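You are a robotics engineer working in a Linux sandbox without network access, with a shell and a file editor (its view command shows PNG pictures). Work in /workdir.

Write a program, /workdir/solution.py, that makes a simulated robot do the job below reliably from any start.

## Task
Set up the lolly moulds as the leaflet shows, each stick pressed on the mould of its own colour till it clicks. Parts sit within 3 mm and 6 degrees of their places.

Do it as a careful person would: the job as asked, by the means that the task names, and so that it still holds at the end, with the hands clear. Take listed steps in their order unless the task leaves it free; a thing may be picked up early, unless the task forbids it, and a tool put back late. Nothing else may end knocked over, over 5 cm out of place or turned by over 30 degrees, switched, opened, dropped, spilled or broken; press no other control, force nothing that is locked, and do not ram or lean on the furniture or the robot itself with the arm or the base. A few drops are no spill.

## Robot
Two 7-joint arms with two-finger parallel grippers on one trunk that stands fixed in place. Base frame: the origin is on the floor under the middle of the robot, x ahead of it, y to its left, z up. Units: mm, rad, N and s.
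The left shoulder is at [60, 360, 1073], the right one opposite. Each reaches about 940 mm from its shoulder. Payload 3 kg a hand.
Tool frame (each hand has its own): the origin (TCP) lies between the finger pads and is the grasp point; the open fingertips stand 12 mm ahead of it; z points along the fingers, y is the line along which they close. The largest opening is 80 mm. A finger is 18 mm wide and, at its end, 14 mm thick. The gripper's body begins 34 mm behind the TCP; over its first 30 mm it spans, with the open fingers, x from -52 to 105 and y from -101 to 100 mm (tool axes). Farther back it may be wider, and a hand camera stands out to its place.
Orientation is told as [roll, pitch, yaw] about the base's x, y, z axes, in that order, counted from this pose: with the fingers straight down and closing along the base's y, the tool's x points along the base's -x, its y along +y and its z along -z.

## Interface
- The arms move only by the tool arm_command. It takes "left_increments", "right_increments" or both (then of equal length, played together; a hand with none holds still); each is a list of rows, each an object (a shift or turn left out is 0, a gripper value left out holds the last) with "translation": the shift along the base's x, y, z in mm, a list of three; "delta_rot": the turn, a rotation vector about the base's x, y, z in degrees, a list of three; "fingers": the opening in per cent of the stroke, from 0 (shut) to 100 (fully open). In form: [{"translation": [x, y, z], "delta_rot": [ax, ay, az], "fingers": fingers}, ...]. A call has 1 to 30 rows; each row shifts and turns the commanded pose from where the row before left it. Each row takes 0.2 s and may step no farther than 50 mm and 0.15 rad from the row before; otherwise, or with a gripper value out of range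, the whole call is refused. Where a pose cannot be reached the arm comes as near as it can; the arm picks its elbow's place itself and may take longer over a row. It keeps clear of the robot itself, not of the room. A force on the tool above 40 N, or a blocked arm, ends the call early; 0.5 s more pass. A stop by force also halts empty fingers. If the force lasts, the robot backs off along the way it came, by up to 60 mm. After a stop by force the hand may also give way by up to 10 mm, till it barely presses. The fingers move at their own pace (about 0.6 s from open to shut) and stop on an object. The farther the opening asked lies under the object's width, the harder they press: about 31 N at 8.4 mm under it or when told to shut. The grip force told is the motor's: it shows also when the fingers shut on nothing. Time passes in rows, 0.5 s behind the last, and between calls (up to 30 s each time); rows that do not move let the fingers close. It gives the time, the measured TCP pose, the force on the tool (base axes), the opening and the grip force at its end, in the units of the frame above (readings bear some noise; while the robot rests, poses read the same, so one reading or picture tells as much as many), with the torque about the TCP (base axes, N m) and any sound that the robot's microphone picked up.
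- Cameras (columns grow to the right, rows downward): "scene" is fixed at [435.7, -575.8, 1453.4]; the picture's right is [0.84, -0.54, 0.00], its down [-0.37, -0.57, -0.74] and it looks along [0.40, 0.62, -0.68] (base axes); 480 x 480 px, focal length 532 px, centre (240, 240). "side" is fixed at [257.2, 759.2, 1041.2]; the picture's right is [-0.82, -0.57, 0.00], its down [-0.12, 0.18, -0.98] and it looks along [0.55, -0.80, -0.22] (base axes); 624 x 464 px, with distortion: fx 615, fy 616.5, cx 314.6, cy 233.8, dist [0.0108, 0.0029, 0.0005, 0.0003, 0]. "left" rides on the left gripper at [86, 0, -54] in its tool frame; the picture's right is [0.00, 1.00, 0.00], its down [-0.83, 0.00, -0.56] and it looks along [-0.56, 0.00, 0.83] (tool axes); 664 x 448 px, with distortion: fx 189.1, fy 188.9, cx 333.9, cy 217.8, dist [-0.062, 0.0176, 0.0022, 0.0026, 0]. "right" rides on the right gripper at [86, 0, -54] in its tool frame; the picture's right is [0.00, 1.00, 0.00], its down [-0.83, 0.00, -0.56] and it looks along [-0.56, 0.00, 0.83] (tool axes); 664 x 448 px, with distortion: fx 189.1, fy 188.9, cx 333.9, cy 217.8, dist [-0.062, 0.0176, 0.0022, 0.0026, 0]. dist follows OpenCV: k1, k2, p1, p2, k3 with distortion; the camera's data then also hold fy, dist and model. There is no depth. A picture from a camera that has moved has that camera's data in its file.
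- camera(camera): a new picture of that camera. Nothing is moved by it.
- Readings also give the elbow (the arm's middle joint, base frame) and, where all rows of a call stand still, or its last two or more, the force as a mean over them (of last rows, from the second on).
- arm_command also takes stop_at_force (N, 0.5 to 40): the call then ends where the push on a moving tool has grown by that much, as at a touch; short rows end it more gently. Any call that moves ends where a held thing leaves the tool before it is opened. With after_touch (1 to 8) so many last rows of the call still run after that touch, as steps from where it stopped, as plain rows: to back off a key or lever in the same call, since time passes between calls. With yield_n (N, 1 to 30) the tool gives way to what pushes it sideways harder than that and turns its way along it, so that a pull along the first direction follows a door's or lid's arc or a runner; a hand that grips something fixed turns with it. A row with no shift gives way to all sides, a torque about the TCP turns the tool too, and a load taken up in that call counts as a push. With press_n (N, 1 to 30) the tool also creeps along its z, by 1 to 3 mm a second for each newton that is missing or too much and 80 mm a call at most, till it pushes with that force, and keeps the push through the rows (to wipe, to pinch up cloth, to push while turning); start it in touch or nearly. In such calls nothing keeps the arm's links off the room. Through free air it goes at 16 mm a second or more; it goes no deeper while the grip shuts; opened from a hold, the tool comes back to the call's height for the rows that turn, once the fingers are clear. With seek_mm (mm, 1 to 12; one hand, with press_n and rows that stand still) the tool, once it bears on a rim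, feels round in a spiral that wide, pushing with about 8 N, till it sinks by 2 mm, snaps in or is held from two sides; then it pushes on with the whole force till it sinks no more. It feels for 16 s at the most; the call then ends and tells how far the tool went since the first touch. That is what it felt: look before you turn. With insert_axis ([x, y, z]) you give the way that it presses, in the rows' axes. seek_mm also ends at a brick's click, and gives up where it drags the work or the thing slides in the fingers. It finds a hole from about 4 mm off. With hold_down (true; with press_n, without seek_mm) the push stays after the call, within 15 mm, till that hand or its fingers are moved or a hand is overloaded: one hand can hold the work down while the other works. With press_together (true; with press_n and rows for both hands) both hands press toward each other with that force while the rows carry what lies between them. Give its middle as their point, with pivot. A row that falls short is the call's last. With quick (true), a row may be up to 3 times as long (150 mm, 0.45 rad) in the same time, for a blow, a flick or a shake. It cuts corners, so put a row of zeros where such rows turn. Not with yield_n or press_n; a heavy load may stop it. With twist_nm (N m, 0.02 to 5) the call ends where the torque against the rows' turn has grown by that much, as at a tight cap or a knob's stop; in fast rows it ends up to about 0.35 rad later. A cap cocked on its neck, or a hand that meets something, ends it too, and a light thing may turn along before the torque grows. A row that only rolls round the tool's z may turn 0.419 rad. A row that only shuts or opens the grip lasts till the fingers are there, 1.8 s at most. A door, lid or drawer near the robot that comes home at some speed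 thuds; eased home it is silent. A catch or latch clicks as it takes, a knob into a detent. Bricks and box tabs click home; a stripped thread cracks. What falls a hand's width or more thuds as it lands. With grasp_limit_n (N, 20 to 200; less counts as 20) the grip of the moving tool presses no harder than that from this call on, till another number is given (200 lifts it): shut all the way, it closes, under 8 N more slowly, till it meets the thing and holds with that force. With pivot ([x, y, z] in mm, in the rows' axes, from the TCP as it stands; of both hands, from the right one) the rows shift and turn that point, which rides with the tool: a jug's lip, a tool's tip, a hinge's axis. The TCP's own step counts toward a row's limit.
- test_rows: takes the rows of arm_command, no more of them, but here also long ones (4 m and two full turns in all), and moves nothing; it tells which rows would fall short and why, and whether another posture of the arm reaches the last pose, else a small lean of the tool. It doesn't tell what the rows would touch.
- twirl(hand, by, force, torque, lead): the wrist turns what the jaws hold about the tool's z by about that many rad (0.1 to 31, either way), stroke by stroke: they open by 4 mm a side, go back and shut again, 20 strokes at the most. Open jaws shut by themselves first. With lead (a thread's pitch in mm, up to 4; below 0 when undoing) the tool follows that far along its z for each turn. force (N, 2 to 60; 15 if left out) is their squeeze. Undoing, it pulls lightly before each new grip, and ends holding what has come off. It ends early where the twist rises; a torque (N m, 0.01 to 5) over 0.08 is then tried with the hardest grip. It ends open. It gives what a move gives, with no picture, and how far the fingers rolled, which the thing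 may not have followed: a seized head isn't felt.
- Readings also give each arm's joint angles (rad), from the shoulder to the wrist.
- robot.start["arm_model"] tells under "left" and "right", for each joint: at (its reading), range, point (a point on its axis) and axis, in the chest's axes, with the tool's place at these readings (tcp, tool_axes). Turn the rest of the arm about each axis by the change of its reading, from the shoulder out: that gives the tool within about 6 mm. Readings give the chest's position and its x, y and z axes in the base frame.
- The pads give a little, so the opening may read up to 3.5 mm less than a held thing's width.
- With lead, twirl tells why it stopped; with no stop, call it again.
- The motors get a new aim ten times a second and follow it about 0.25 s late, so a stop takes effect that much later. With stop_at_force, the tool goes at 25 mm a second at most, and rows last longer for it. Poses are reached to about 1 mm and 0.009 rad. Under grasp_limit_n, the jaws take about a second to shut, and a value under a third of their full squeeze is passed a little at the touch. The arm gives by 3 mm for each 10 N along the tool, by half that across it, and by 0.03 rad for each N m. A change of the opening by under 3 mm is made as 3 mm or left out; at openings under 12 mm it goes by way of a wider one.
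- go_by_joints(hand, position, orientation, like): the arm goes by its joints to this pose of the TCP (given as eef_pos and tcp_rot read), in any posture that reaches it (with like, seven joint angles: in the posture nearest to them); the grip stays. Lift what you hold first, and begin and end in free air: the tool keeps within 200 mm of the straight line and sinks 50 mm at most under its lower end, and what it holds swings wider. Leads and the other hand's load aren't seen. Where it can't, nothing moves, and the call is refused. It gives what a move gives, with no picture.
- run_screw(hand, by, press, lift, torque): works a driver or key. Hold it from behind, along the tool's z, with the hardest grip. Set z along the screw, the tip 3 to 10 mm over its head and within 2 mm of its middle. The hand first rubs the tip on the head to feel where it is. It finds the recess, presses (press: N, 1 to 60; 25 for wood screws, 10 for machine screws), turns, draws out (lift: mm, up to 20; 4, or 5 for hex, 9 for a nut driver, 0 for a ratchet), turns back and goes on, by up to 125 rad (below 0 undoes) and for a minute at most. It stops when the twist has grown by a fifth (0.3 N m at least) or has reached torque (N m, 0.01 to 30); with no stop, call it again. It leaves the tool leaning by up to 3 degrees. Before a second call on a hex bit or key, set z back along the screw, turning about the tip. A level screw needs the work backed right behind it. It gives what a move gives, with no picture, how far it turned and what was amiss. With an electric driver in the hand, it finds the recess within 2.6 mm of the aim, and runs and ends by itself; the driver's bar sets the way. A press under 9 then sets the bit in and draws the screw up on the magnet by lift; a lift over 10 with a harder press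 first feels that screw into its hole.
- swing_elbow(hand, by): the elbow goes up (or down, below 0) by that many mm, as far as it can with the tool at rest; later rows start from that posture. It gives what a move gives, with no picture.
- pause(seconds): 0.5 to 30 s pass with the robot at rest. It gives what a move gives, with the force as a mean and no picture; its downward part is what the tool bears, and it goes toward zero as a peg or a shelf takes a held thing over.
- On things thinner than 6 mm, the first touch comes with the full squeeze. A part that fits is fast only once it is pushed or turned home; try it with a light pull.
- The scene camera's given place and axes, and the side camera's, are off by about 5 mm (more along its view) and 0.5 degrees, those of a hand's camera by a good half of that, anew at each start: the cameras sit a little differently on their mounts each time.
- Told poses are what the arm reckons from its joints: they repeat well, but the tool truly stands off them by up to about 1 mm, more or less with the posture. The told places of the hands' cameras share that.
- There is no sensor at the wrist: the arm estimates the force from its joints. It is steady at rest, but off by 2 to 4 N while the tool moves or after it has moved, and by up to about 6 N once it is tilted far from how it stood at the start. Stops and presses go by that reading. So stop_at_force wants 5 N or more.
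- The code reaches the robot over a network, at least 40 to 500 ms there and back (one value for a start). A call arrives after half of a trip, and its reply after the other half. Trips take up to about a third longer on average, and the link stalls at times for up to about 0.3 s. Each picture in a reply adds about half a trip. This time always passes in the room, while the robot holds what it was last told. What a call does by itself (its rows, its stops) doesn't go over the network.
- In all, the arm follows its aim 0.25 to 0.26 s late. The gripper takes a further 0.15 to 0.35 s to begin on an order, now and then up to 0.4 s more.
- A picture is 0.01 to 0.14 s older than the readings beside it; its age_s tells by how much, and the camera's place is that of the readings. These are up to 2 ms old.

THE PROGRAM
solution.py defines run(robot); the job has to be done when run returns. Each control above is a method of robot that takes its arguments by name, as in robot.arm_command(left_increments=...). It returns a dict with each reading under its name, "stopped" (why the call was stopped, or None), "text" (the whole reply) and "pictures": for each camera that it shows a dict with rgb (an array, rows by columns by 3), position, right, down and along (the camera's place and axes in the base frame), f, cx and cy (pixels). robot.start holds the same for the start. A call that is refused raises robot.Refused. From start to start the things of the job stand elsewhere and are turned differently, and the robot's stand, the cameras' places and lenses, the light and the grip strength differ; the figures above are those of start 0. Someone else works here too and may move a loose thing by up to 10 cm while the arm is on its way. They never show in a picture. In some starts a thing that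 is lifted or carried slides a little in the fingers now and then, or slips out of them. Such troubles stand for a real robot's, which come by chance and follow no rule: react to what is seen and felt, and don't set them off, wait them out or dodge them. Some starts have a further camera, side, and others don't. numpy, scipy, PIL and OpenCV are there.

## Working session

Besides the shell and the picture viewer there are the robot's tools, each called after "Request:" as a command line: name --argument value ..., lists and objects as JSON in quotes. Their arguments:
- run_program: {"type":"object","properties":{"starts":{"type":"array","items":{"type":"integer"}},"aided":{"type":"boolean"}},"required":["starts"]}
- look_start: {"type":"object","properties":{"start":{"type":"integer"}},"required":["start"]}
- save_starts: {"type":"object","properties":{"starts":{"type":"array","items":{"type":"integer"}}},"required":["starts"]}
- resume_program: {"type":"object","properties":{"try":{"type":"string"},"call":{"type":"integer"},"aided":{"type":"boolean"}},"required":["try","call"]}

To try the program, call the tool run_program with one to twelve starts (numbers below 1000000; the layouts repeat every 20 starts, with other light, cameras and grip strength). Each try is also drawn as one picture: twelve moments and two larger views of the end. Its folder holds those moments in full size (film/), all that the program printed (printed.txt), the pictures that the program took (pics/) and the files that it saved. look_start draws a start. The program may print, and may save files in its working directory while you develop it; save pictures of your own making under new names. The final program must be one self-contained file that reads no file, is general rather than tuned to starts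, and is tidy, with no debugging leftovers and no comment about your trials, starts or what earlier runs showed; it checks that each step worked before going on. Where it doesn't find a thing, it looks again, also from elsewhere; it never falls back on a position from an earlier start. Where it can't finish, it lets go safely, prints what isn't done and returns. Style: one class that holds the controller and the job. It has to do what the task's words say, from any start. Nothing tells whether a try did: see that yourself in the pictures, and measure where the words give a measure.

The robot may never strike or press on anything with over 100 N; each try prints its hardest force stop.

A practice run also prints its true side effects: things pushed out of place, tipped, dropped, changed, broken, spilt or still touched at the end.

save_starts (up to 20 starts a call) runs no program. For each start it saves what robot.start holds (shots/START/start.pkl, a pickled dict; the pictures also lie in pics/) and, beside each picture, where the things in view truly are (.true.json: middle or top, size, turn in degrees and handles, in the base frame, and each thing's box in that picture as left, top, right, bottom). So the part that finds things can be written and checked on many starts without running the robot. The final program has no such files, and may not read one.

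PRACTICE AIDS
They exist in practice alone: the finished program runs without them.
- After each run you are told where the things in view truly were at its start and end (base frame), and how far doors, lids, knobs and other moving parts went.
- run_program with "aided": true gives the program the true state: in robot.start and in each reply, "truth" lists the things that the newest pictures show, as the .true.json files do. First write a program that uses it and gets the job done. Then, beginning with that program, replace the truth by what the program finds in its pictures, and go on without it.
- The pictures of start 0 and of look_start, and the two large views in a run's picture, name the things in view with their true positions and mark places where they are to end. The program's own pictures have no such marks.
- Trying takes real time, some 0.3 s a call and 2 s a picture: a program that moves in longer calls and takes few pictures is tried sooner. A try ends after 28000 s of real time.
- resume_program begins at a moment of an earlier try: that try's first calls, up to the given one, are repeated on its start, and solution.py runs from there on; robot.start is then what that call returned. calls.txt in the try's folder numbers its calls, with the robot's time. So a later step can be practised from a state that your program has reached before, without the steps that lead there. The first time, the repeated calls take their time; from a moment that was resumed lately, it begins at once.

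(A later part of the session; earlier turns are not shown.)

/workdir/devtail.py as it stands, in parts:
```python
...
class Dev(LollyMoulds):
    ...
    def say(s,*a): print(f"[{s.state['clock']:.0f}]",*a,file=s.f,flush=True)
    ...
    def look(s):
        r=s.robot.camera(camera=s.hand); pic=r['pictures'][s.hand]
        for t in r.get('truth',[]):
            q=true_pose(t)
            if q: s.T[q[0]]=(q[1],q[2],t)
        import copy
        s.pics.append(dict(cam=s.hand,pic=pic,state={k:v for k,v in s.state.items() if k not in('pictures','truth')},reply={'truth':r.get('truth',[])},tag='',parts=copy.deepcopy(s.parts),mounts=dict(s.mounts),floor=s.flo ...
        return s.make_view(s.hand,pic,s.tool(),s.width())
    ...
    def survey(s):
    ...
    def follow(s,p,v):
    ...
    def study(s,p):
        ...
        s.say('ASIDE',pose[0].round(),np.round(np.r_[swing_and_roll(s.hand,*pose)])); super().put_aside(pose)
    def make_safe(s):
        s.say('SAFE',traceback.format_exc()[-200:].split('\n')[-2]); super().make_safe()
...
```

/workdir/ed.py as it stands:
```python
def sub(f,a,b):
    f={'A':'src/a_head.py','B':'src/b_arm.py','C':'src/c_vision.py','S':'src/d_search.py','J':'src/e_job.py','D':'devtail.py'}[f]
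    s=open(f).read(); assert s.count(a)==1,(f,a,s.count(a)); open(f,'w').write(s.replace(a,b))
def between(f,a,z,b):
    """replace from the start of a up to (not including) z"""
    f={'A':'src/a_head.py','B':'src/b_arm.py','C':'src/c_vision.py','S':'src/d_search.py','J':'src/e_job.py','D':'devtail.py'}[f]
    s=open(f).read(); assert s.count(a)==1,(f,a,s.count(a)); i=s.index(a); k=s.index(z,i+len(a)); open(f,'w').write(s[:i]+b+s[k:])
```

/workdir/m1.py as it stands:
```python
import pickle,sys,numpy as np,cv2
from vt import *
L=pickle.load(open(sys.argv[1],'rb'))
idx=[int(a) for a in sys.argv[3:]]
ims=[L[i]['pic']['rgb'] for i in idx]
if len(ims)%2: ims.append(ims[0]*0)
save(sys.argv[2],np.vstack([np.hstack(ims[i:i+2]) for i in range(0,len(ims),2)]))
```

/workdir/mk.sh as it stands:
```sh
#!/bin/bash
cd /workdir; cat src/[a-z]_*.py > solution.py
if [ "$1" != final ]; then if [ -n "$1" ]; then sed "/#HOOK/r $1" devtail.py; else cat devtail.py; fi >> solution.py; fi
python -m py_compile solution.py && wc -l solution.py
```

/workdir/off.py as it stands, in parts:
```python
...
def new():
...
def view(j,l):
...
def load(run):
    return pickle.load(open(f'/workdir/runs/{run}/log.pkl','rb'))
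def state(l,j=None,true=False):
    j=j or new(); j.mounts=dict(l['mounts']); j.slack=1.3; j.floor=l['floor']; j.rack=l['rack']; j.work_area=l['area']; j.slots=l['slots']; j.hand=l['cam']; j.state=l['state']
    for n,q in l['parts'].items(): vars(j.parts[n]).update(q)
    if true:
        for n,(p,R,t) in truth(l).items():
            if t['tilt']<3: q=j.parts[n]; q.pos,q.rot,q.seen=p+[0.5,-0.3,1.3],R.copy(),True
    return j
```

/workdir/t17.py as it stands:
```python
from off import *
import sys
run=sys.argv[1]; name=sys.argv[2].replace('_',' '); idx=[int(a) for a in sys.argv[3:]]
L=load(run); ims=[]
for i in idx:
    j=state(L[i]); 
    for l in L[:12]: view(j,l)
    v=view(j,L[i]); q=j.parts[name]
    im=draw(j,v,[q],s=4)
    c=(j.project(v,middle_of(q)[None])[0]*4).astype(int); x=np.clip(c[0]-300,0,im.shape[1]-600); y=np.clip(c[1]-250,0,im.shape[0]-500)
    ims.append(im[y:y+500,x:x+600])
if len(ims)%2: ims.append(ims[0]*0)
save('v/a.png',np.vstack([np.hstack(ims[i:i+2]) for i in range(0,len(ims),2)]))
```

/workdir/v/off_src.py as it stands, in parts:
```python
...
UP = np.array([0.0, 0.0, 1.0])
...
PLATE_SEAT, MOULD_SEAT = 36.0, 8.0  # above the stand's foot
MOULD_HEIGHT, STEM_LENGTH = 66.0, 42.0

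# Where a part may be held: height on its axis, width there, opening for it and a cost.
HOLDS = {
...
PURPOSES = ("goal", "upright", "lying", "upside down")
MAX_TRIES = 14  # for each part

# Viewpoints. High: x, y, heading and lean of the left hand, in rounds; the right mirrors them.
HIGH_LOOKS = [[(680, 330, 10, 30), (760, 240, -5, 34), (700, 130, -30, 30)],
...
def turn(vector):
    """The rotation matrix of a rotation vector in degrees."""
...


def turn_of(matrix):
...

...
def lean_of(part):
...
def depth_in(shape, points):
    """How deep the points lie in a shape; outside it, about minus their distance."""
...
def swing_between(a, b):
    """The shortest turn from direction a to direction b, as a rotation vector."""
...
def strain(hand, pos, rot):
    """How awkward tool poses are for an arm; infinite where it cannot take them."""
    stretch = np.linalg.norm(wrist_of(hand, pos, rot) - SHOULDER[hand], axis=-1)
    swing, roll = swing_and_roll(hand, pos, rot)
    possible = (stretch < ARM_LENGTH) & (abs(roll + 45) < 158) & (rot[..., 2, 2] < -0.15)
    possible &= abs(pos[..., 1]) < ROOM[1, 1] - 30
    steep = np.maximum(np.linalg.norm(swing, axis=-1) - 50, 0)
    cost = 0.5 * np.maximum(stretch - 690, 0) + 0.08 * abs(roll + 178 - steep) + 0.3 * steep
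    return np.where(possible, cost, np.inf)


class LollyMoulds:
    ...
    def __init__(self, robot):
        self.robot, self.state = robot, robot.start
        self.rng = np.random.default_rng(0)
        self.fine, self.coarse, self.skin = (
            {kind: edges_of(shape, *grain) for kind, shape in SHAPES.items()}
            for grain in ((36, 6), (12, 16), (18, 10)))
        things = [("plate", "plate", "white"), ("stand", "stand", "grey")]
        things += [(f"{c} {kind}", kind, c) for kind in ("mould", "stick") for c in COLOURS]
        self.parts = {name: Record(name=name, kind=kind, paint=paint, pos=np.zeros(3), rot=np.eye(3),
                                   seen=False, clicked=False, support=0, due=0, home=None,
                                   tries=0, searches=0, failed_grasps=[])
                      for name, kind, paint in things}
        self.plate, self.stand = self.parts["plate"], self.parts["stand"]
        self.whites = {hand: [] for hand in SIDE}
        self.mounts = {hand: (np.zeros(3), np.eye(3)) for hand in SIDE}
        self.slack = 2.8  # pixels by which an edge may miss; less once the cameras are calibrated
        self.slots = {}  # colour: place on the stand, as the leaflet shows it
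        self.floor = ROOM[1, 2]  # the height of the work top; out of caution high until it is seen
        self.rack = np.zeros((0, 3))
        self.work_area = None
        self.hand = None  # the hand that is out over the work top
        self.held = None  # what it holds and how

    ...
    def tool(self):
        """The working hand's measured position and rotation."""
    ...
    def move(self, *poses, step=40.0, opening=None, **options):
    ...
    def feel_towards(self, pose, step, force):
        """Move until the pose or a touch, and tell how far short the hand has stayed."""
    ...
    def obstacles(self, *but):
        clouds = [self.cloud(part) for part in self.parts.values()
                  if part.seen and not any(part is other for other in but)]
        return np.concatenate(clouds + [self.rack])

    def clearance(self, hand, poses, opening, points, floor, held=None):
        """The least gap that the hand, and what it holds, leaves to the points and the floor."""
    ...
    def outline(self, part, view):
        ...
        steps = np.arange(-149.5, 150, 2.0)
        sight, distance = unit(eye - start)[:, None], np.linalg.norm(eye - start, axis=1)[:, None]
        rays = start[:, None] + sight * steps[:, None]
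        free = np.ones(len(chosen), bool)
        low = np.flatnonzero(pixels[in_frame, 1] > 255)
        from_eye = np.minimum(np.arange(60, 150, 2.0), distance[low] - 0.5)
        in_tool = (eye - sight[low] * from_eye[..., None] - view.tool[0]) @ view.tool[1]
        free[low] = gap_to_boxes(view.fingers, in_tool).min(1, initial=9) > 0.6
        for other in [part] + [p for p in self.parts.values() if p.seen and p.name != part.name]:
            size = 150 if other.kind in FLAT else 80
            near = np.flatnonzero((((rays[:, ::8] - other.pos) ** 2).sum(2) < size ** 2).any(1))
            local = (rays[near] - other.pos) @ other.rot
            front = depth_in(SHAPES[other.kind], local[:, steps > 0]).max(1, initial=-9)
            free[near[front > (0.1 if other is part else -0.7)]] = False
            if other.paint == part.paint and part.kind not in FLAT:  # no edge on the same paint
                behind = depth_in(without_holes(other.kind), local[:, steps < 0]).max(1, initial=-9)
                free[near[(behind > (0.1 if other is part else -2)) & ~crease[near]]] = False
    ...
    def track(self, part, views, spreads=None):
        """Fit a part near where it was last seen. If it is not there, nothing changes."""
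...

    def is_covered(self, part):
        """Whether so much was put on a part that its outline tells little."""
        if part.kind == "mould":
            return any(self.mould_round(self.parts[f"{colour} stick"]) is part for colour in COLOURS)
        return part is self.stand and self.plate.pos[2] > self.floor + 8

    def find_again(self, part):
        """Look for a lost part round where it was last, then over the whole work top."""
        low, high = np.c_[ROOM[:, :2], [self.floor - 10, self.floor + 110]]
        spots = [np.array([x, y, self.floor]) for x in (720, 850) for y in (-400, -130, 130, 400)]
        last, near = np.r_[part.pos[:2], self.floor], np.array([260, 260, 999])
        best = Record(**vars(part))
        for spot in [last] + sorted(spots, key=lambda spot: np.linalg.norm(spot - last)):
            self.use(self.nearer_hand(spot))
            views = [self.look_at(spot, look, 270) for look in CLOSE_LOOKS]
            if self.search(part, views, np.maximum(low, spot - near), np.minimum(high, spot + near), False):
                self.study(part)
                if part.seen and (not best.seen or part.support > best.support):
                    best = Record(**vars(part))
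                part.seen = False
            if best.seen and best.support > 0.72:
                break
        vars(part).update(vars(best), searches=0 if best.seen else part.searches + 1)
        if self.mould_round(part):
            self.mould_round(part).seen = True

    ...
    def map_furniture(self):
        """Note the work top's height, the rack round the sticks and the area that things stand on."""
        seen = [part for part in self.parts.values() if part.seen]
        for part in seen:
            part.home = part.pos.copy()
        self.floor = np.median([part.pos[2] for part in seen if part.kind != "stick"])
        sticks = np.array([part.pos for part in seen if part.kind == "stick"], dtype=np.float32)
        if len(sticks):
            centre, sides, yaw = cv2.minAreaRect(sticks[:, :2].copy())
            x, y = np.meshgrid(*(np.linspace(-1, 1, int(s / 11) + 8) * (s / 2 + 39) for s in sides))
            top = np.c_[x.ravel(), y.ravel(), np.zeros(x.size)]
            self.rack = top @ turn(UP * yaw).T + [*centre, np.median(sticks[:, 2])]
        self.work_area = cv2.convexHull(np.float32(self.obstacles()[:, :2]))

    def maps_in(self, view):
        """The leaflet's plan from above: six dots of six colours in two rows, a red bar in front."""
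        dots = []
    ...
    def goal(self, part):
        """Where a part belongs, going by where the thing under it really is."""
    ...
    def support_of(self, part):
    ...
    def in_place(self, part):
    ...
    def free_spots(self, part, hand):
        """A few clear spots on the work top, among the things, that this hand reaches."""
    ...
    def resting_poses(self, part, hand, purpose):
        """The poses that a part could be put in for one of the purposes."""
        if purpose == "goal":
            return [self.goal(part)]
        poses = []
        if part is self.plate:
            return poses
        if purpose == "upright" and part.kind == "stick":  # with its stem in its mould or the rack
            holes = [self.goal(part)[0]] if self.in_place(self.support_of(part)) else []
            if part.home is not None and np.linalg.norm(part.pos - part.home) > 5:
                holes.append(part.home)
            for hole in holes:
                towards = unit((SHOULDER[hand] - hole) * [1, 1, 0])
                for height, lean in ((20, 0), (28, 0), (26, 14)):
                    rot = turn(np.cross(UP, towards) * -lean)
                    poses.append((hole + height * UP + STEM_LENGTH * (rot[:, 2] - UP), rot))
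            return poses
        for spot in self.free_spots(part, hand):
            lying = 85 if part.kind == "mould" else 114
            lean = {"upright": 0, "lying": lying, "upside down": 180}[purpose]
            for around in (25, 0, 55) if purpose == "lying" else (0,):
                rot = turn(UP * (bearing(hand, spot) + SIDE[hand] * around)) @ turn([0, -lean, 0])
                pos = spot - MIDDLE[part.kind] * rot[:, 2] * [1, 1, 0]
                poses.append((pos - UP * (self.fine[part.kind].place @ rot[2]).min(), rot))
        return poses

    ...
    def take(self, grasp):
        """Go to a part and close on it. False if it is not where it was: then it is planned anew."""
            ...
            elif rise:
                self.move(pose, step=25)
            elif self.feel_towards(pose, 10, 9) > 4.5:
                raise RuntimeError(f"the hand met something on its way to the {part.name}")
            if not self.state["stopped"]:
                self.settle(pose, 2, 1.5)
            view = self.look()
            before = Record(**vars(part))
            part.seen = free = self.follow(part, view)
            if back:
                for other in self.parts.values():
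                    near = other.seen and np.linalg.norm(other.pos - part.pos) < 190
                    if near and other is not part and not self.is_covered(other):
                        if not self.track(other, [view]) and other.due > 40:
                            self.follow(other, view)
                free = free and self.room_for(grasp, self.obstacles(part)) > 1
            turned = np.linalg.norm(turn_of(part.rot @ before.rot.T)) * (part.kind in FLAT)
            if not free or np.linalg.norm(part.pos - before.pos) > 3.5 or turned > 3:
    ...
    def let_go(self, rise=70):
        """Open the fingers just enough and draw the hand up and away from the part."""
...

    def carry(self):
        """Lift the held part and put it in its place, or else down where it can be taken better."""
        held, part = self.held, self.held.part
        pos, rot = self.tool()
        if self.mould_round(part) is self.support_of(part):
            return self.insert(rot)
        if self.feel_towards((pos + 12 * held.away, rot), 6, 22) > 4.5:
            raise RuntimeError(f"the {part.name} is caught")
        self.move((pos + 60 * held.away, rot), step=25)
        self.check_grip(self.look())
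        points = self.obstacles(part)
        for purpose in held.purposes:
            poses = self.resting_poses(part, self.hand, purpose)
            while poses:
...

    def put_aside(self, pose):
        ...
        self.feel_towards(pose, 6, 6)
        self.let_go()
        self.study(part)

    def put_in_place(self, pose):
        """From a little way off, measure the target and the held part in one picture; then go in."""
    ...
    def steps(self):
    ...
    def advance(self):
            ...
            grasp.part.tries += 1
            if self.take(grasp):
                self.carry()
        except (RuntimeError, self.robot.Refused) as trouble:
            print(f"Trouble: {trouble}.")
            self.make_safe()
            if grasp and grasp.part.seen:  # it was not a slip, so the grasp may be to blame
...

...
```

View /workdir/v/a.png

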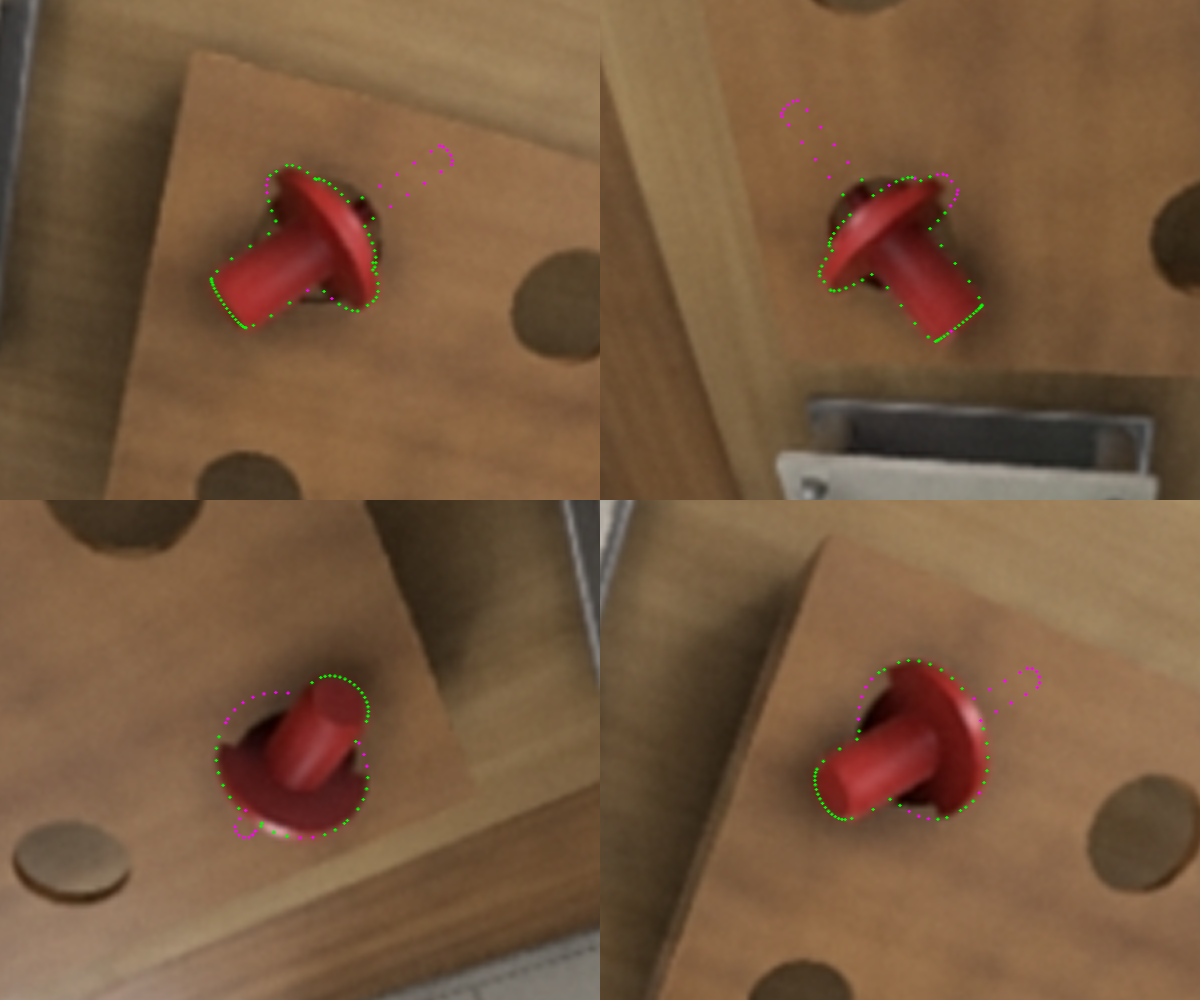

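```bash
cd /workdir && grep -n "" runs/016_start11/log.txt | cut -c1-200 | awk -F: '$1>=150' | grep -n -i -B3 -A22 "ASIDE.*78" | cut -d: -f2- | head -70
```

```text
[827]   follow 158 True blue stick [ 0.9  0.7 -0.4] lean 115.6/115 s0.84/56 moved 0.3
[829]   follow 159 True blue stick [ 2.9  0.9 -0.4] lean 115.5/115 s0.91/34 moved 2.0
[833]   grip 160 blue stick [1.1 0.7 1.5] lean 115.4/115 s0.91/34 True chg 2.4 0.89/27 [-22.3   0.    5.7] 91.4 w16.4
189:[833] ASIDE [830.  92. 852.] [  11.  -78.    0. -158.]
[842]   grip 161 blue stick [-0.2 -0.6 -0.5] lean 14.0/14 s0.91/34 False chg 0.2 1.00/21 [-22.1  -0.1   5.7] 91.4 w16.4
[860]   study 164 True blue stick [-210.8  -24.7   49.9] lean 22.2/115 s0.61/57 lost: []
[860] PLAN orange stick [864. -96. 752.] lean 116 NONE 0.8s
[860] PLAN blue stick [821.  98. 797.] lean 22 NONE 1.1s
[860] WAY orange stick [] 0.3s
[860] WAY blue stick [] 0.2s
[873] park left 12.4s [-0.244, 0.215, 0.201, 2.066, -0.049, 0.606, -3.164] clock: 872.9 left_eef_pos: [689.4, 389.3
[873] PLAN green stick [ 797. -318.  781.] lean 0 goal right [22, 0, 8] open 34 roll -176 tilt 8 9.8s
[876]   follow 165 True green stick [ 0.4 -1.   1.5] lean 0.0/0 s1.00/46 moved 2.1
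[877]   follow 166 True green stick [ 0.6 -1.   1.5] lean 0.0/0 s1.00/48 moved 0.2
[880]   follow 167 True green stick [ 0.4 -1.   1.5] lean 0.0/0 s0.98/44 moved 0.3
[884]   grip 168 green stick [-0.1  0.1  1. ] lean 0.0/0 s0.98/44 False chg 0.2 0.89/37 [-3.2  0.1 21.2] 8.3 w18.0
[887]   grip 169 green stick [-0.  -0.7  1.5] lean 0.2/0 s0.98/44 False chg 0.3 0.97/38 [-3.2  0.4 21. ] 8.3 w18.0
[887]   follow 169 True green mould [ 0.5 -0.6  1. ] lean 0.0/0 s1.00/70 moved 0.4
[892]   grip 170 green stick [-0.  -0.9  0.8] lean 0.4/0 s0.98/44 False chg 0.3 0.96/27 [-3.4  0.4 21.1] 8.3 w18.0
[895]    cmd snap None [750.7 -29.1 827.7] [-0.6, 0.4, 5.3]
[896]   press (True, np.False_) [-0.2 -0.9  1.4] [0.9, 1.4, -0.4]
[899]   seat 171 True green stick [-0.2 -0.3  0. ] lean 0.0/0 s1.00/37 off [-1.1 -1.6  0. ]
[899] PLAN orange stick [864. -96. 752.] lean 116 NONE 0.8s
[899] PLAN blue stick [821.  98. 797.] lean 22 NONE 1.1s
[899] WAY orange stick [] 0.3s
[899] WAY blue stick [] 0.3s
```

```bash
cd /workdir && python - <<'E'
from off import *
L=load('016_start11')
for i in (160,161,162,163):
    print(i,L[i]['state']['clock'],L[i]['state'][L[i]['cam']+'_eef_pos'],[ (t['name'],t['centre'],t.get('tilt')) for t in L[i]['reply']['truth'] if 'blue' in t['name']])
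print([ (t['name'],t['centre'],t.get('size'),{k:v for k,v in t.items() if k not in('name','centre','size','box')}) for t in L[20]['reply']['truth'] if 'lolly stick' not in t['name'] and 'lolly mould' not in t['name']])
E
awk '$2>830 || 1' runs/016_start11/calls.txt | grep -n " 8[345][0-9]\.[0-9]" | cut -c1-260 | head -20; python m1.py runs/016_start11/log.pkl v/a.png 160 161 162 163
```

```text
160 833.0 [625.1, 141.6, 808.5] [('blue lolly mould', [822.0, 98.0, 771.0], 0), ('blue lolly stick', [650.0, 149.0, 813.0], 115)]
161 842.3 [828.9, 90.6, 886.0] [('blue lolly mould', [822.0, 98.0, 771.0], 0), ('blue lolly stick', [829.0, 94.0, 859.0], 14)]
162 851.8 [805.4, 103.6, 962.3] [('blue lolly mould', [823.0, 97.0, 771.0], 0), ('blue lolly stick', [1031.0, 121.0, 743.0], 115)]
163 856.2 [808.3, 100.2, 963.9] [('blue lolly mould', [823.0, 97.0, 771.0], 0), ('blue lolly stick', [1031.0, 121.0, 743.0], 115)]
[('holed lolly plate', [685.0, 313.0, 744.0], [224.0, 134.0, 28.0], {'yaw': -90.0, 'tilt': 0, 'foot_top_z': [730.0, 758.0]}), ('lolly stand', [777.0, 33.0, 755.0], [224.0, 150.0, 50.0], {'yaw': -90.0, 'tilt': 0, 'foot_top_z': [730.0, 780.0]}), ('lolly board', [755.0, 43.0, 750.0], [880.0, 290.0, 60.0], {'yaw': -90.0, 'tilt': 0, 'foot_top_z': [720.0, 780.0]})]
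487:487 830.5 s arm_command
488:488 831.8 s arm_command
489:489 833.0 s arm_command
490:490 833.2 s camera
491:491 833.6 s test_rows
492:492 840.4 s arm_command
493:493 842.3 s arm_command
494:494 842.5 s camera
495:495 844.6 s arm_command
496:496 845.9 s arm_command
497:497 847.6 s arm_command
498:498 851.8 s arm_command
499:499 852.0 s camera
500:500 856.2 s arm_command
501:501 856.3 s camera
```

View /workdir/v/a.png

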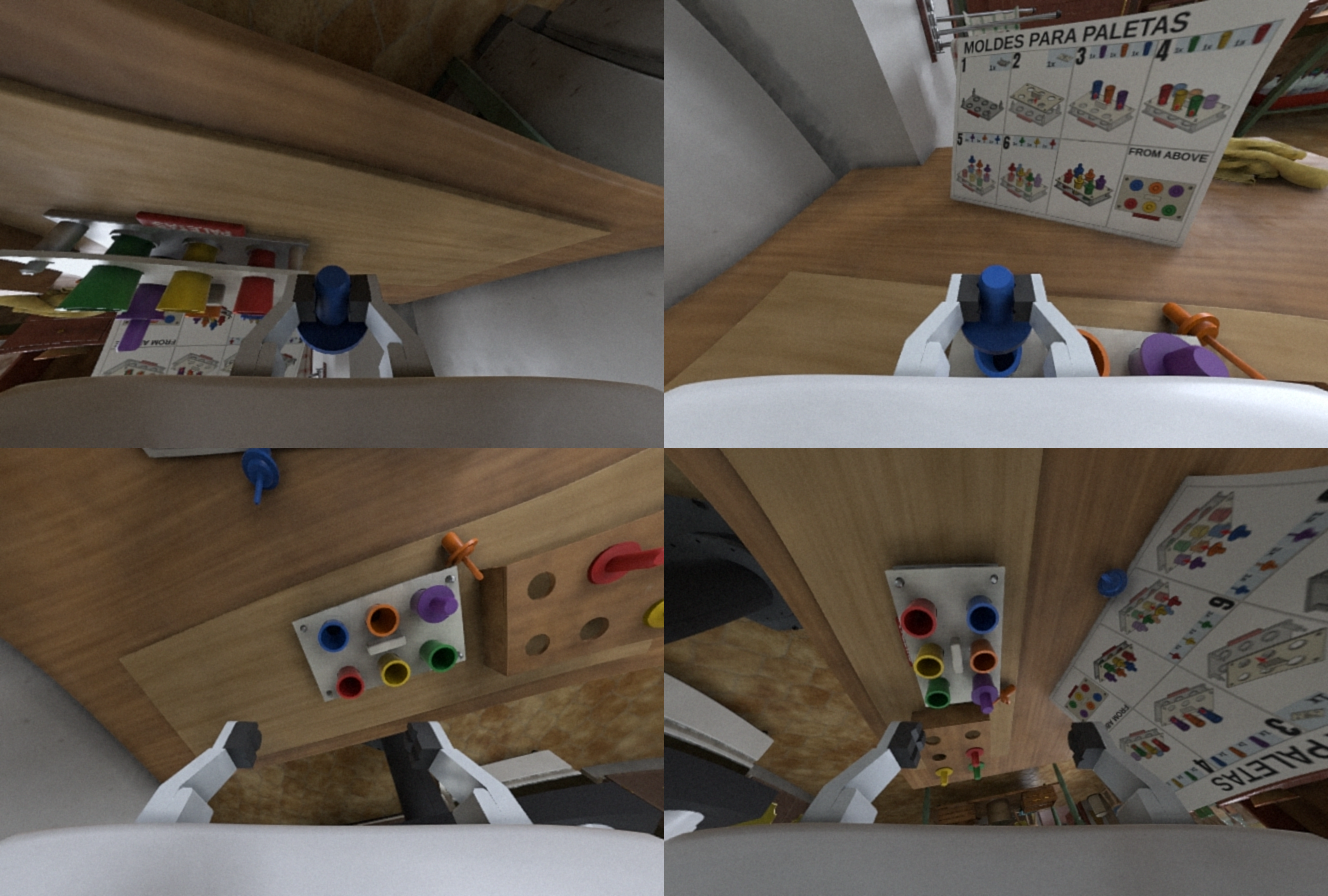

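```bash
cd /workdir && cat > solution.py <<'E'
import numpy as np
def run(robot):
    def show(tag,r=None):
        c=robot.camera(camera='left')
        print(tag,r and r['left_eef_pos'],r and r['left_width'],r and r.get('heard'),r and r['left_contact_force'],[(t['name'][:12],t['centre'],t.get('tilt')) for t in c['truth'] if 'blue' in t['name']])
    show('start',robot.start)
    show('open',robot.arm_command(left_increments=[{'fingers':28.4/.8}]))
    show('wait',robot.pause(seconds=1))
    for i in range(3):
        show('up',robot.arm_command(left_increments=[{'translation':[0,0,10]}]))
    show('up',robot.arm_command(left_increments=[{'translation':[-4,0,13]}]*3))
E
```

```text
(no output)
```

Request:
resume_program --try "016_start11" --call 495 --aided true

```text
start 11: the program ran to its end; ended at 854 s after 13 calls; force stops 0; side effects: none; picture: runs/017_start11/film.png
truly, at the start (base frame, mm): holed lolly plate middle [685.0, 313.0, 744.0], turned -90.0 degrees; red lolly mould middle [867.0, 363.0, 763.0], turned -90.0 degrees; yellow lolly mould middle [867.0, 223.0, 763.0], turned -90.0 degrees; green lolly mould middle [797.0, 363.0, 763.0], turned -90.0 degrees; blue lolly mould middle [867.0, 293.0, 763.0], turned -90.0 degrees; orange lolly mould middle [797.0, 293.0, 763.0], turned -90.0 degrees; purple lolly mould middle [797.0, 223.0, 763.0], turned -90.0 degrees; red lolly stick middle [796.0, -247.0, 775.0], turned -90.0 degrees; yellow lolly stick middle [714.0, -319.0, 775.0], turned -90.0 degrees; green lolly stick middle [796.0, -319.0, 775.0], turned -90.0 degrees; blue lolly stick middle [714.0, -175.0, 775.0], turned -90.0 degrees; orange lolly stick middle [796.0, -175.0, 775.0], turned -90.0 degrees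; purple lolly stick middle [714.0, -247.0, 775.0], turned -90.0 degrees; fridge door middle [463.0, 894.0, 933.0], turned to 0.0 degrees (shut 0.0, open 120.0); lolly board middle [755.0, 43.0, 750.0], turned -90.0 degrees; lolly stand middle [777.0, 33.0, 755.0], turned -90.0 degrees
truly, at the end (base frame, mm): holed lolly plate middle [787.0, 35.0, 780.0], turned -90.0 degrees; red lolly mould middle [750.0, 98.0, 771.0], turned -131.0 degrees; yellow lolly mould middle [749.0, 35.0, 771.0], turned -108.0 degrees; green lolly mould middle [750.0, -29.0, 771.0], turned -101.0 degrees; blue lolly mould middle [823.0, 97.0, 771.0], turned -28.0 degrees; orange lolly mould middle [823.0, 34.0, 771.0], turned -161.0 degrees; purple lolly mould middle [822.0, -28.0, 771.0], turned -63.0 degrees; red lolly stick middle [796.0, -247.0, 775.0], turned -90.0 degrees; yellow lolly stick middle [714.0, -319.0, 775.0], turned -90.0 degrees; green lolly stick middle [796.0, -319.0, 775.0], turned -90.0 degrees; blue lolly stick middle [1000.0, 55.0, 743.0], turned -47.0 degrees; orange lolly stick middle [860.0, -99.0, 753.0], turned -77.0 degrees; purple lolly stick middle [822.0, -28.0, 799.0], turned -71.0 degrees; lolly stand middle [778.0, 34.0, 755.0], turned -90.0 degrees; lolly board middle [755.0, 43.0, 750.0], turned -90.0 degrees; lolly mould leaflet middle [1138.0, 19.0, 853.0], turned -106.0 degrees
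truly, parts that move: fridge door turns from 0 (shut) to 120 (open) degrees: 0 at the start, 0 to 0 on the way, 0 at the end
start [830.3, 92.4, 852.8] 16.4 None [-0.5, -0.3, 0.1] [('blue lolly m', [822.0, 98.0, 771.0], 1), ('blue lolly s', [830.0, 96.0, 826.0], 14)]
open [830.3, 92.5, 852.9] 28.4 None [-0.5, -0.2, 0.2] [('blue lolly m', [823.0, 97.0, 771.0], 0), ('blue lolly s', [1003.0, 50.0, 744.0], 111)]
wait [830.3, 92.5, 852.9] 28.4 None [-0.5, -0.2, 0.2] [('blue lolly m', [823.0, 97.0, 771.0], 0), ('blue lolly s', [1000.0, 55.0, 743.0], 115)]
up [830.3, 92.4, 862.6] 28.4 None [-0.6, 0.3, 0.9] [('blue lolly m', [823.0, 97.0, 771.0], 0), ('blue lolly s', [1000.0, 55.0, 743.0], 115)]
up [830.2, 92.7, 872.9] 28.4 None [-1.5, 0.6, 0.1] [('blue lolly m', [823.0, 97.0, 771.0], 0), ('blue lolly s', [1000.0, 55.0, 743.0], 115)]
up [830.3, 92.9, 883.1] 28.4 None [-1.4, 0.1, 0.2] [('blue lolly m', [823.0, 97.0, 771.0], 0), ('blue lolly s', [1000.0, 55.0, 743.0], 115)]
up [817.5, 92.3, 922.7] 28.4 None [-1.0, -0.3, 0.8] [('blue lolly m', [823.0, 97.0, 771.0], 0), ('blue lolly s', [1000.0, 55.0, 743.0], 115)]
```

```bash
cd /workdir && cat > rs.py <<'E'
import numpy as np
from scipy.spatial.transform import Rotation as R
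LEAN,H=__LEAN__,__H__
def run(robot):
    def show(tag,r=None):
        c=robot.camera(camera='left')
        print(tag,r and [r['left_'+k] for k in('eef_pos','width','contact_force','elbow','joint angles')],[(t['name'][:12],t['centre'],t.get('tilt')) for t in c['truth'] if 'blue' in t['name']])
    r=robot.arm_command(left_increments=[{}])
    show('start',r)
    D=np.diag([-1.,1,-1]); rot=R.from_euler('xyz',r['left_tcp_rot']).as_matrix()@D; pos=np.array(r['left_eef_pos'])
    a=np.array([np.sin(np.radians(91.4)),0,-np.cos(np.radians(91.4))]); ax=rot@a
    w=np.cross(ax,[0,0,1]); ang=np.degrees(np.arcsin(np.linalg.norm(w))); w/=np.linalg.norm(w); print(ax,ang)
    T=R.from_rotvec(w*(ang-LEAN),degrees=True).as_matrix(); rot2=T@rot; ax2=T@ax
    col=np.array([822,98,804+H])+42*(ax2-[0,0,1]); p2=col-rot2@[-22.1,-.1,5.7]
    d=p2-pos
    rows=[{'translation':[d[0]/4,d[1]/4,0],'delta_rot':list(w*(ang-LEAN)/4)}]*4+[{'translation':[0,0,d[2]/6]}]*6
    print(robot.test_rows(left_increments=rows)['text'][:200])
    show('down',robot.arm_command(left_increments=rows))
    show('open',robot.arm_command(left_increments=[{'fingers':28.4/.8}]))
    show('up',robot.arm_command(left_increments=[{'translation':[0,0,15]}]*3))
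E
sed 's/__LEAN__/0/;s/__H__/34/' rs.py > solution.py
```

```text
(no output)
```

Request:
resume_program --try "016_start11" --call 494 --aided true

```text
start 11: the program ran to its end; ended at 850 s after 9 calls; force stops 0; side effects: none; picture: runs/018_start11/film.png
truly, at the start (base frame, mm): holed lolly plate middle [685.0, 313.0, 744.0], turned -90.0 degrees; red lolly mould middle [867.0, 363.0, 763.0], turned -90.0 degrees; yellow lolly mould middle [867.0, 223.0, 763.0], turned -90.0 degrees; green lolly mould middle [797.0, 363.0, 763.0], turned -90.0 degrees; blue lolly mould middle [867.0, 293.0, 763.0], turned -90.0 degrees; orange lolly mould middle [797.0, 293.0, 763.0], turned -90.0 degrees; purple lolly mould middle [797.0, 223.0, 763.0], turned -90.0 degrees; red lolly stick middle [796.0, -247.0, 775.0], turned -90.0 degrees; yellow lolly stick middle [714.0, -319.0, 775.0], turned -90.0 degrees; green lolly stick middle [796.0, -319.0, 775.0], turned -90.0 degrees; blue lolly stick middle [714.0, -175.0, 775.0], turned -90.0 degrees; orange lolly stick middle [796.0, -175.0, 775.0], turned -90.0 degrees; purple lolly stick middle [714.0, -247.0, 775.0], turned -90.0 degrees; fridge door middle [463.0, 894.0, 933.0], turned to 0.0 degrees (shut 0.0, open 120.0); lolly board middle [755.0, 43.0, 750.0], turned -90.0 degrees; lolly stand middle [777.0, 33.0, 755.0], turned -90.0 degrees
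truly, at the end (base frame, mm): holed lolly plate middle [787.0, 35.0, 780.0], turned -90.0 degrees; red lolly mould middle [750.0, 98.0, 771.0], turned -131.0 degrees; yellow lolly mould middle [749.0, 35.0, 771.0], turned -108.0 degrees; green lolly mould middle [750.0, -29.0, 771.0], turned -101.0 degrees; blue lolly mould middle [822.0, 98.0, 771.0], turned -29.0 degrees; orange lolly mould middle [823.0, 34.0, 771.0], turned -161.0 degrees; purple lolly mould middle [822.0, -28.0, 771.0], turned -63.0 degrees; red lolly stick middle [796.0, -247.0, 775.0], turned -90.0 degrees; yellow lolly stick middle [714.0, -319.0, 775.0], turned -90.0 degrees; green lolly stick middle [796.0, -319.0, 775.0], turned -90.0 degrees; blue lolly stick middle [823.0, 98.0, 826.0], turned -159.0 degrees; orange lolly stick middle [860.0, -99.0, 753.0], turned -77.0 degrees; purple lolly stick middle [822.0, -28.0, 799.0], turned -71.0 degrees; lolly stand middle [778.0, 34.0, 755.0], turned -90.0 degrees; lolly board middle [755.0, 43.0, 750.0], turned -90.0 degrees; lolly mould leaflet middle [1138.0, 19.0, 853.0], turned -106.0 degrees
truly, parts that move: fridge door turns from 0 (shut) to 120 (open) degrees: 0 at the start, 0 to 0 on the way, 0 at the end
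start [[829.0, 90.5, 885.9], 16.4, [-1.1, 0.2, 1.2], [260.0, 102.9, 1094.9], [1.152, 1.421, -1.257, 1.342, -1.682, 0.077, -0.209]] [('blue lolly m', [822.0, 98.0, 771.0], 0), ('blue lolly s', [829.0, 94.0, 859.0], 14)]
[ 0.22521459 -0.06593234  0.97207578] 13.572004795471878
every row is in reach
down [[816.3, 97.4, 860.7], 16.4, [-2.2, -0.3, -0.5], [241.1, 88.0, 1077.0], [1.216, 1.454, -1.154, 1.435, -1.808, 0.415, 0.049]] [('blue lolly m', [822.0, 98.0, 771.0], 0), ('blue lolly s', [823.0, 99.0, 834.0], 0)]
open [[816.2, 97.4, 860.7], 28.4, [-2.3, -0.2, -0.3], [241.1, 88.0, 1077.0], [1.216, 1.454, -1.154, 1.435, -1.808, 0.415, 0.049]] [('blue lolly m', [822.0, 98.0, 771.0], 0), ('blue lolly s', [823.0, 98.0, 826.0], 1)]
up [[815.9, 96.8, 905.4], 28.4, [-1.2, 0.2, -0.2], [233.9, 85.0, 1101.9], [1.244, 1.384, -1.196, 1.478, -1.864, 0.372, 0.056]] [('blue lolly m', [822.0, 98.0, 771.0], 0), ('blue lolly s', [823.0, 98.0, 826.0], 1)]
```

```bash
cd /workdir && cp -r src v/src_016 && cat > e7.py <<'E'
from ed import *
# rack as a solid
sub('B','''        self.rack = np.zeros((0, 3))
''','''        self.rack = Record(pos=np.zeros(3), rot=np.eye(3), shape=[], top=np.zeros((0, 3)), holes=[])
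''')
sub('B','clouds + [self.rack]','clouds + [self.rack.top]')
sub('C','''        for other in [part] + [p for p in self.parts.values()''','''        free &= ~self.in_rack(rays[:, steps > 0]).any(1)
        for other in [part] + [p for p in self.parts.values()''')
between('S','''        for part in seen:
            part.home''','''        self.work_area = cv2''','''        self.floor = np.median([part.pos[2] for part in seen if part.kind != "stick"])
        holes = np.array([part.pos for part in seen if part.kind == "stick"], dtype=np.float32)
        if len(holes):
            centre, sides, yaw = cv2.minAreaRect(holes[:, :2].copy())
            pos, rot = np.r_[centre, np.median(holes[:, 2])], turn(UP * yaw)
            halves = np.divide(sides, 2) + RACK_RIM
            x, y = np.meshgrid(*(np.linspace(-half, half, int(half / 5.5) + 1) for half in halves))
            top = np.c_[x.ravel(), y.ravel(), np.zeros(x.size)] @ rot.T + pos
            shape = [("box", 0, 0, self.floor - pos[2], -2.5, *halves)]
            self.rack = Record(pos=pos, rot=rot, shape=shape, top=top, holes=holes)
''')
sub('S','''    def is_covered(self, part):''','''    def in_rack(self, points):
        return depth_in(self.rack.shape, (points - self.rack.pos) @ self.rack.rot) > 0

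    def is_covered(self, part):''')
sub('A','MOULD_HEIGHT, STEM_LENGTH = 66.0, 42.0\n','MOULD_HEIGHT, STEM_LENGTH = 66.0, 42.0\nRACK_RIM = 39.0  # how far the rack reaches beyond the middles of its outer holes\n')
sub('B','support=0, due=0, home=None,','support=0, due=0,')
sub('A','(rot[..., 2, 2] < -0.15)','(rot[..., 2, 2] < 0.12)')
between('J','''            holes = [self.goal(part)[0]] if''','''        for spot in self.free_spots(part, hand):''','''            places = []
            if self.in_place(self.support_of(part)):
                places += [self.goal(part)[0] + height * UP for height in (20, 28, 34)]
            taken = np.array([other.pos for other in self.steps() if other.seen])
            empty = [hole for hole in self.rack.holes
                     if np.linalg.norm(taken - hole, axis=1).min() > 40]
            places += [hole + height * UP for height in (4, 20) for hole in empty]
            return [(place, np.eye(3)) for place in places]
''')
sub('J','''            part.seen = free = self.follow(part, view)
''','''            part.seen = free = self.follow(part, view) or part.due < 20  # hidden from this side
''')
sub('J','''            if self.take(grasp):
                self.carry()
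''','''            if self.take(grasp):
                self.carry()
            elif not grasp.part.seen:
                grasp.part.failed_grasps.append(grasp.tool[1])
''')
sub('J','''        self.let_go()
        self.study(part)
''','''        self.let_go()
        self.study(part)
        part.seen = part.seen and part.support > SURE
''')
sub('S','best.support > 0.72','best.support > SURE')
sub('A','MAX_TRIES = 14  # for each part\n','MAX_TRIES = 14  # for each part\nSURE = 0.72  # once this share of a part\'s outline is found, it is not looked for elsewhere\n')
sub('J','''        if self.feel_towards((pos + 12 * held.away, rot), 6, 22) > 4.5:''','''        if lean_of(part) > 25 and self.in_rack(part.pos - STEM_LENGTH * part.rot[:, 2]):
            pos, rot = self.unhook()
        if self.feel_towards((pos + 12 * held.away, rot), 6, 22) > 4.5:''')
sub('J','''    def carry(self):''','''    def unhook(self):
        """Raise a stick whose stem lies under the rack's top, turning it up about its collar."""
        held, (pos, rot) = self.held, self.tool()
        collar, swing = held.part.pos, swing_between(held.part.rot[:, 2], UP)
        swing *= 1 - 15 / np.linalg.norm(swing)
        path = [(collar + 14 * share * UP + turn(share * swing) @ (pos - collar),
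                 turn(share * swing) @ rot) for share in np.linspace(0.125, 1, 8)]
        points = self.obstacles(held.part)
        while path and self.clearance(self.hand, path[-1:], held.width, points, self.floor) < 2:
            path.pop()
        if path and not self.move(*path, step=4, stop_at_force=25):
            raise RuntimeError(f"the {held.part.name} is caught")
        held.away, held.origin = UP, self.tool()
        return held.origin

    def carry(self):''')
E
python e7.py && python - <<'E'
import re
s=open('/workdir/devtail.py').read()
s=s.replace("rack=s.rack,","rack=vars(s.rack),")
s=s.replace("    def make_safe(s):","    def unhook(s):\n        r=super().unhook(); s.say('UNHOOK',r[0].round(),f'lean {lean_of(s.held.part):.0f}',s.state[s.hand+'_contact_force']); return r\n    def make_safe(s):")
open('/workdir/devtail.py','w').write(s)
s=open('/workdir/off.py').read()
s=s.replace("j.rack=l['rack'];","j.rack=rack_of(l);")
s=s.replace("def state(l,","""def rack_of(l):
    if isinstance(l['rack'],dict): return Record(**l['rack'])
    r=l['rack']
    if not len(r): return new().rack
    c,sd,yaw=cv2.minAreaRect(np.float32(r[:,:2])); pos=np.r_[c,r[0,2]]
    holes=np.array([[x,y,pos[2]] for x in (714,796) for y in (-175,-247,-319)])+[c[0]-755,c[1]+247,0]
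    return Record(pos=pos,rot=turn(UP*yaw),shape=[('box',0,0,l['floor']-pos[2],-2.5,sd[0]/2,sd[1]/2)],top=r,holes=holes)
def state(l,""")
open('/workdir/off.py','w').write(s)
E
cat > mkres.py <<'E'
"""mkres.py RUN PIC N [extra hook]: build solution.py that resumes after picture PIC with the controller's state"""
from off import *
import sys,base64,os
run,i,n=sys.argv[1],int(sys.argv[2]),int(sys.argv[3]); L=load(run); l=L[i]
j=state(l)
for q in L[:24]: view(j,q)
parts=L[min(i+1,len(L)-1)]['parts'] if os.environ.get('NEXT') else l['parts']
S=dict(parts=parts,mounts=l['mounts'],floor=l['floor'],rack=vars(j.rack),area=l['area'],slots=l['slots'],hand=l['cam'],whites=j.whites)
blob=base64.b64encode(pickle.dumps(S)).decode()
hook=f'''    def survey(s):
        import base64
        S=pickle.loads(base64.b64decode("{blob}"))
        for n,q in S['parts'].items(): vars(s.parts[n]).update(q)
        s.mounts,s.floor,s.rack,s.work_area,s.slots,s.hand,s.whites,s.slack=S['mounts'],S['floor'],Record(**S['rack']),S['area'],S['slots'],S['hand'],S['whites'],1.3
        s.state=s.robot.pause(seconds=0.5)
        {os.environ.get('PRE','pass')}
    def read_leaflet(s): pass
    N=0
    def advance(s):
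        s.N+=1
        return s.N<={n} and super().advance()
'''
if len(sys.argv)>4: hook+=open(sys.argv[4]).read()
open('v/h_res.py','w').write(hook); os.system('./mk.sh v/h_res.py')
c=[x.split()[0] for x in open(f'runs/{run}/calls.txt') if 'camera' in x]
print('call',c[i])
E
python t17.py 016_start10 red_stick 229 230 231 202; python - <<'E'
from off import *
for run,name,idx in(('016_start10','red stick',(229,230,231,257)),('016_start9','purple stick',(116,117,118,135))):
    L=load(run)
    for i in idx:
        j=state(L[i])
        for l in L[:12]: view(j,l)
        q=j.parts[name]; b=q.pos; print(i,j.track(q,[view(j,L[i])]),round(q.support,2),q.due,(q.pos-b).round(1))
E
NEXT=1 python mkres.py 016_start10 229 3
```

```text
229 False 0.0 8 [0. 0. 0.]
230 True 0.89 36 [-0.2 -0.1 -0. ]
231 True 0.9 21 [0.1 0.2 0. ]
257 True 1.0 18 [ 0.3 -0.1  0. ]
116 True 0.96 79 [ 0.  -0.1  0. ]
117 True 0.76 71 [-0.5 -0.4  0. ]
118 False 0.53 34 [0. 0. 0.]
135 False 0.41 32 [0. 0. 0.]
1525 solution.py
call 694
```

```bash
cd /workdir && python t17.py 016_start9 purple_stick 117 118 135 134; python - <<'E'
from off import *
L=load('016_start9'); j=state(L[118]); print(j.rack.pos,j.rack.shape,turn_of(j.rack.rot))
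E
```

```text
[ 755.78497314 -246.50183105  781.16687012] [('box', 0, 0, np.float64(-50.31205763228286), -2.5, 80.48124694824219, 111.4732894897461)] [0.         0.         0.05882509]
```

View /workdir/v/a.png

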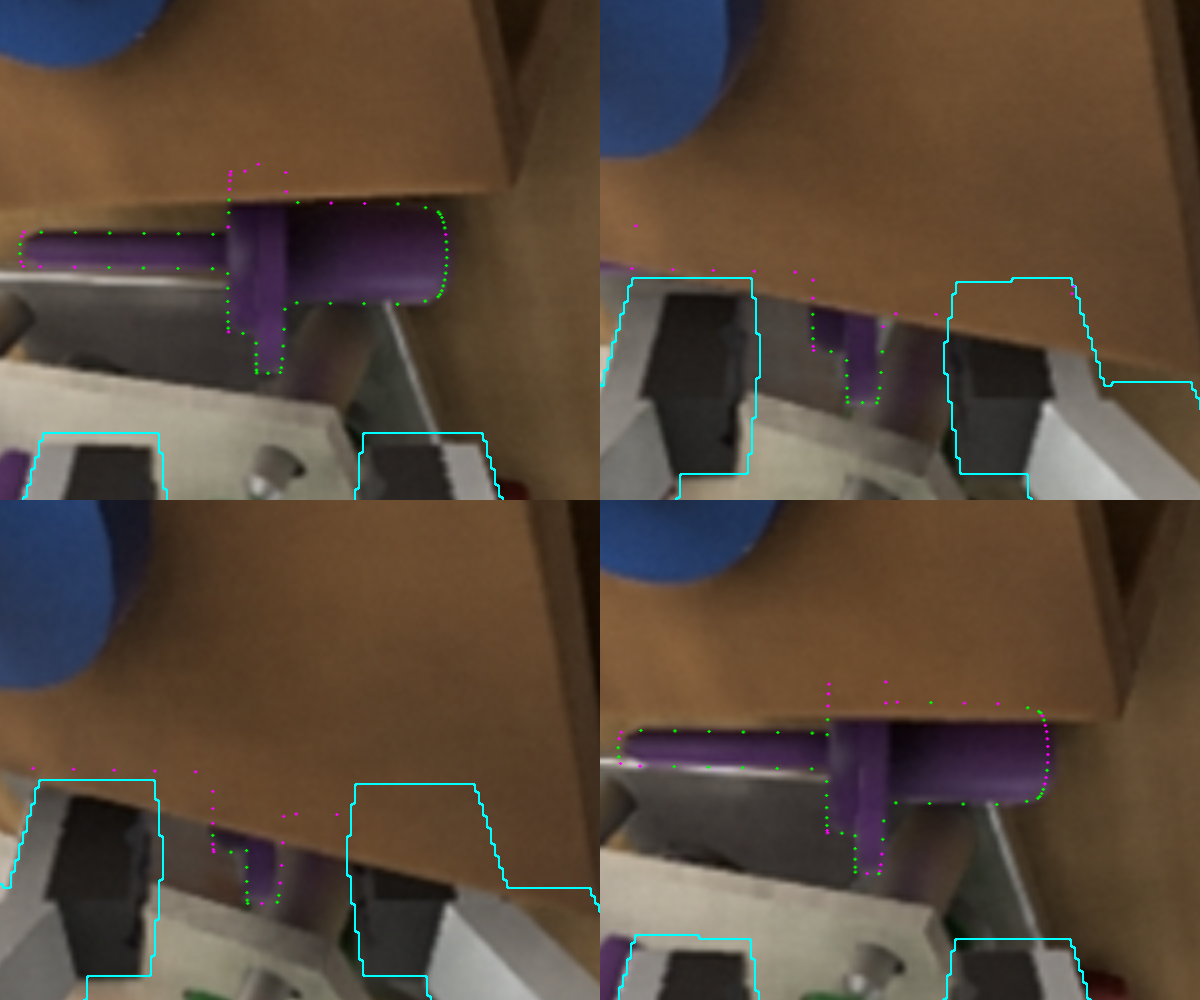

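```bash
cd /workdir && python - <<'E'
from ed import *
sub('S','''    def in_rack(self, points):
        return depth_in(self.rack.shape, (points - self.rack.pos) @ self.rack.rot) > 0
''','''    def depth_in_rack(self, points):
        return depth_in(self.rack.shape, (points - self.rack.pos) @ self.rack.rot)
''')
sub('S','pos[2], -2.5, *halves','pos[2], -5.5, *halves')
sub('C','free &= ~self.in_rack(rays[:, steps > 0]).any(1)','free &= self.depth_in_rack(rays[:, steps > 0]).max(1, initial=-9) < -4')
sub('J','self.in_rack(part.pos - STEM_LENGTH * part.rot[:, 2]):','self.depth_in_rack(part.pos - STEM_LENGTH * part.rot[:, 2]) > 3:')
s=open('off.py').read().replace('-2.5,sd','-5.5,sd'); open('off.py','w').write(s)
E
python - <<'E'
from off import *
for run,name,idx in(('016_start10','red stick',(230,231,257,193,194,195)),('016_start9','purple stick',(116,117,118,135,98,99,100))):
    L=load(run)
    for i in idx:
        j=state(L[i])
        for l in L[:12]: view(j,l)
        q=j.parts[name]; b=q.pos; print(i,j.track(q,[view(j,L[i])]),round(q.support,2),q.due,(q.pos-b).round(1))
E
NEXT=1 python mkres.py 016_start10 208 3;  python - <<'E'
from off import *
L=load('016_start10')
for i in (202,203,208,209,229,230): print(i,L[i]['parts']['red stick']['seen'],L[i]['parts']['red stick']['pos'])
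E
```

```text
230 True 0.89 36 [-0.2 -0.1 -0. ]
231 True 0.9 21 [0.1 0.2 0. ]
257 True 1.0 18 [ 0.3 -0.1  0. ]
193 True 1.0 38 [ 0.4  0.3 -0. ]
194 True 1.0 49 [ 0.1  0.1 -0. ]
195 True 0.92 39 [ 0.1 -0.3  0. ]
116 True 0.96 79 [ 0.  -0.1  0. ]
117 True 0.84 64 [-0.5 -0.4  0. ]
118 True 0.67 27 [ 0.2 -0.4 -0. ]
135 True 0.65 20 [ 0.1 -1.6 -0. ]
98 True 1.0 38 [-0.3  0.3  0. ]
99 True 1.0 48 [-0.1 -0.2 -0. ]
100 True 1.0 38 [-0.1 -0.4  0. ]
1525 solution.py
call 644
202 True [ 798.17287709 -175.65837125  778.90048211]
203 False [ 797.905541   -175.56890311  779.0232226 ]
208 True [ 798.00022283 -175.32751751  778.93436307]
209 False [ 798.007243   -175.35142544  778.71367605]
229 True [ 785.02388413 -150.30400101  758.27511596]
230 True [ 797.92993229 -175.44661053  779.06120907]
```

```bash
cd /workdir && python mkres.py 016_start10 202 4
```

```text
1525 solution.py
call 630
```

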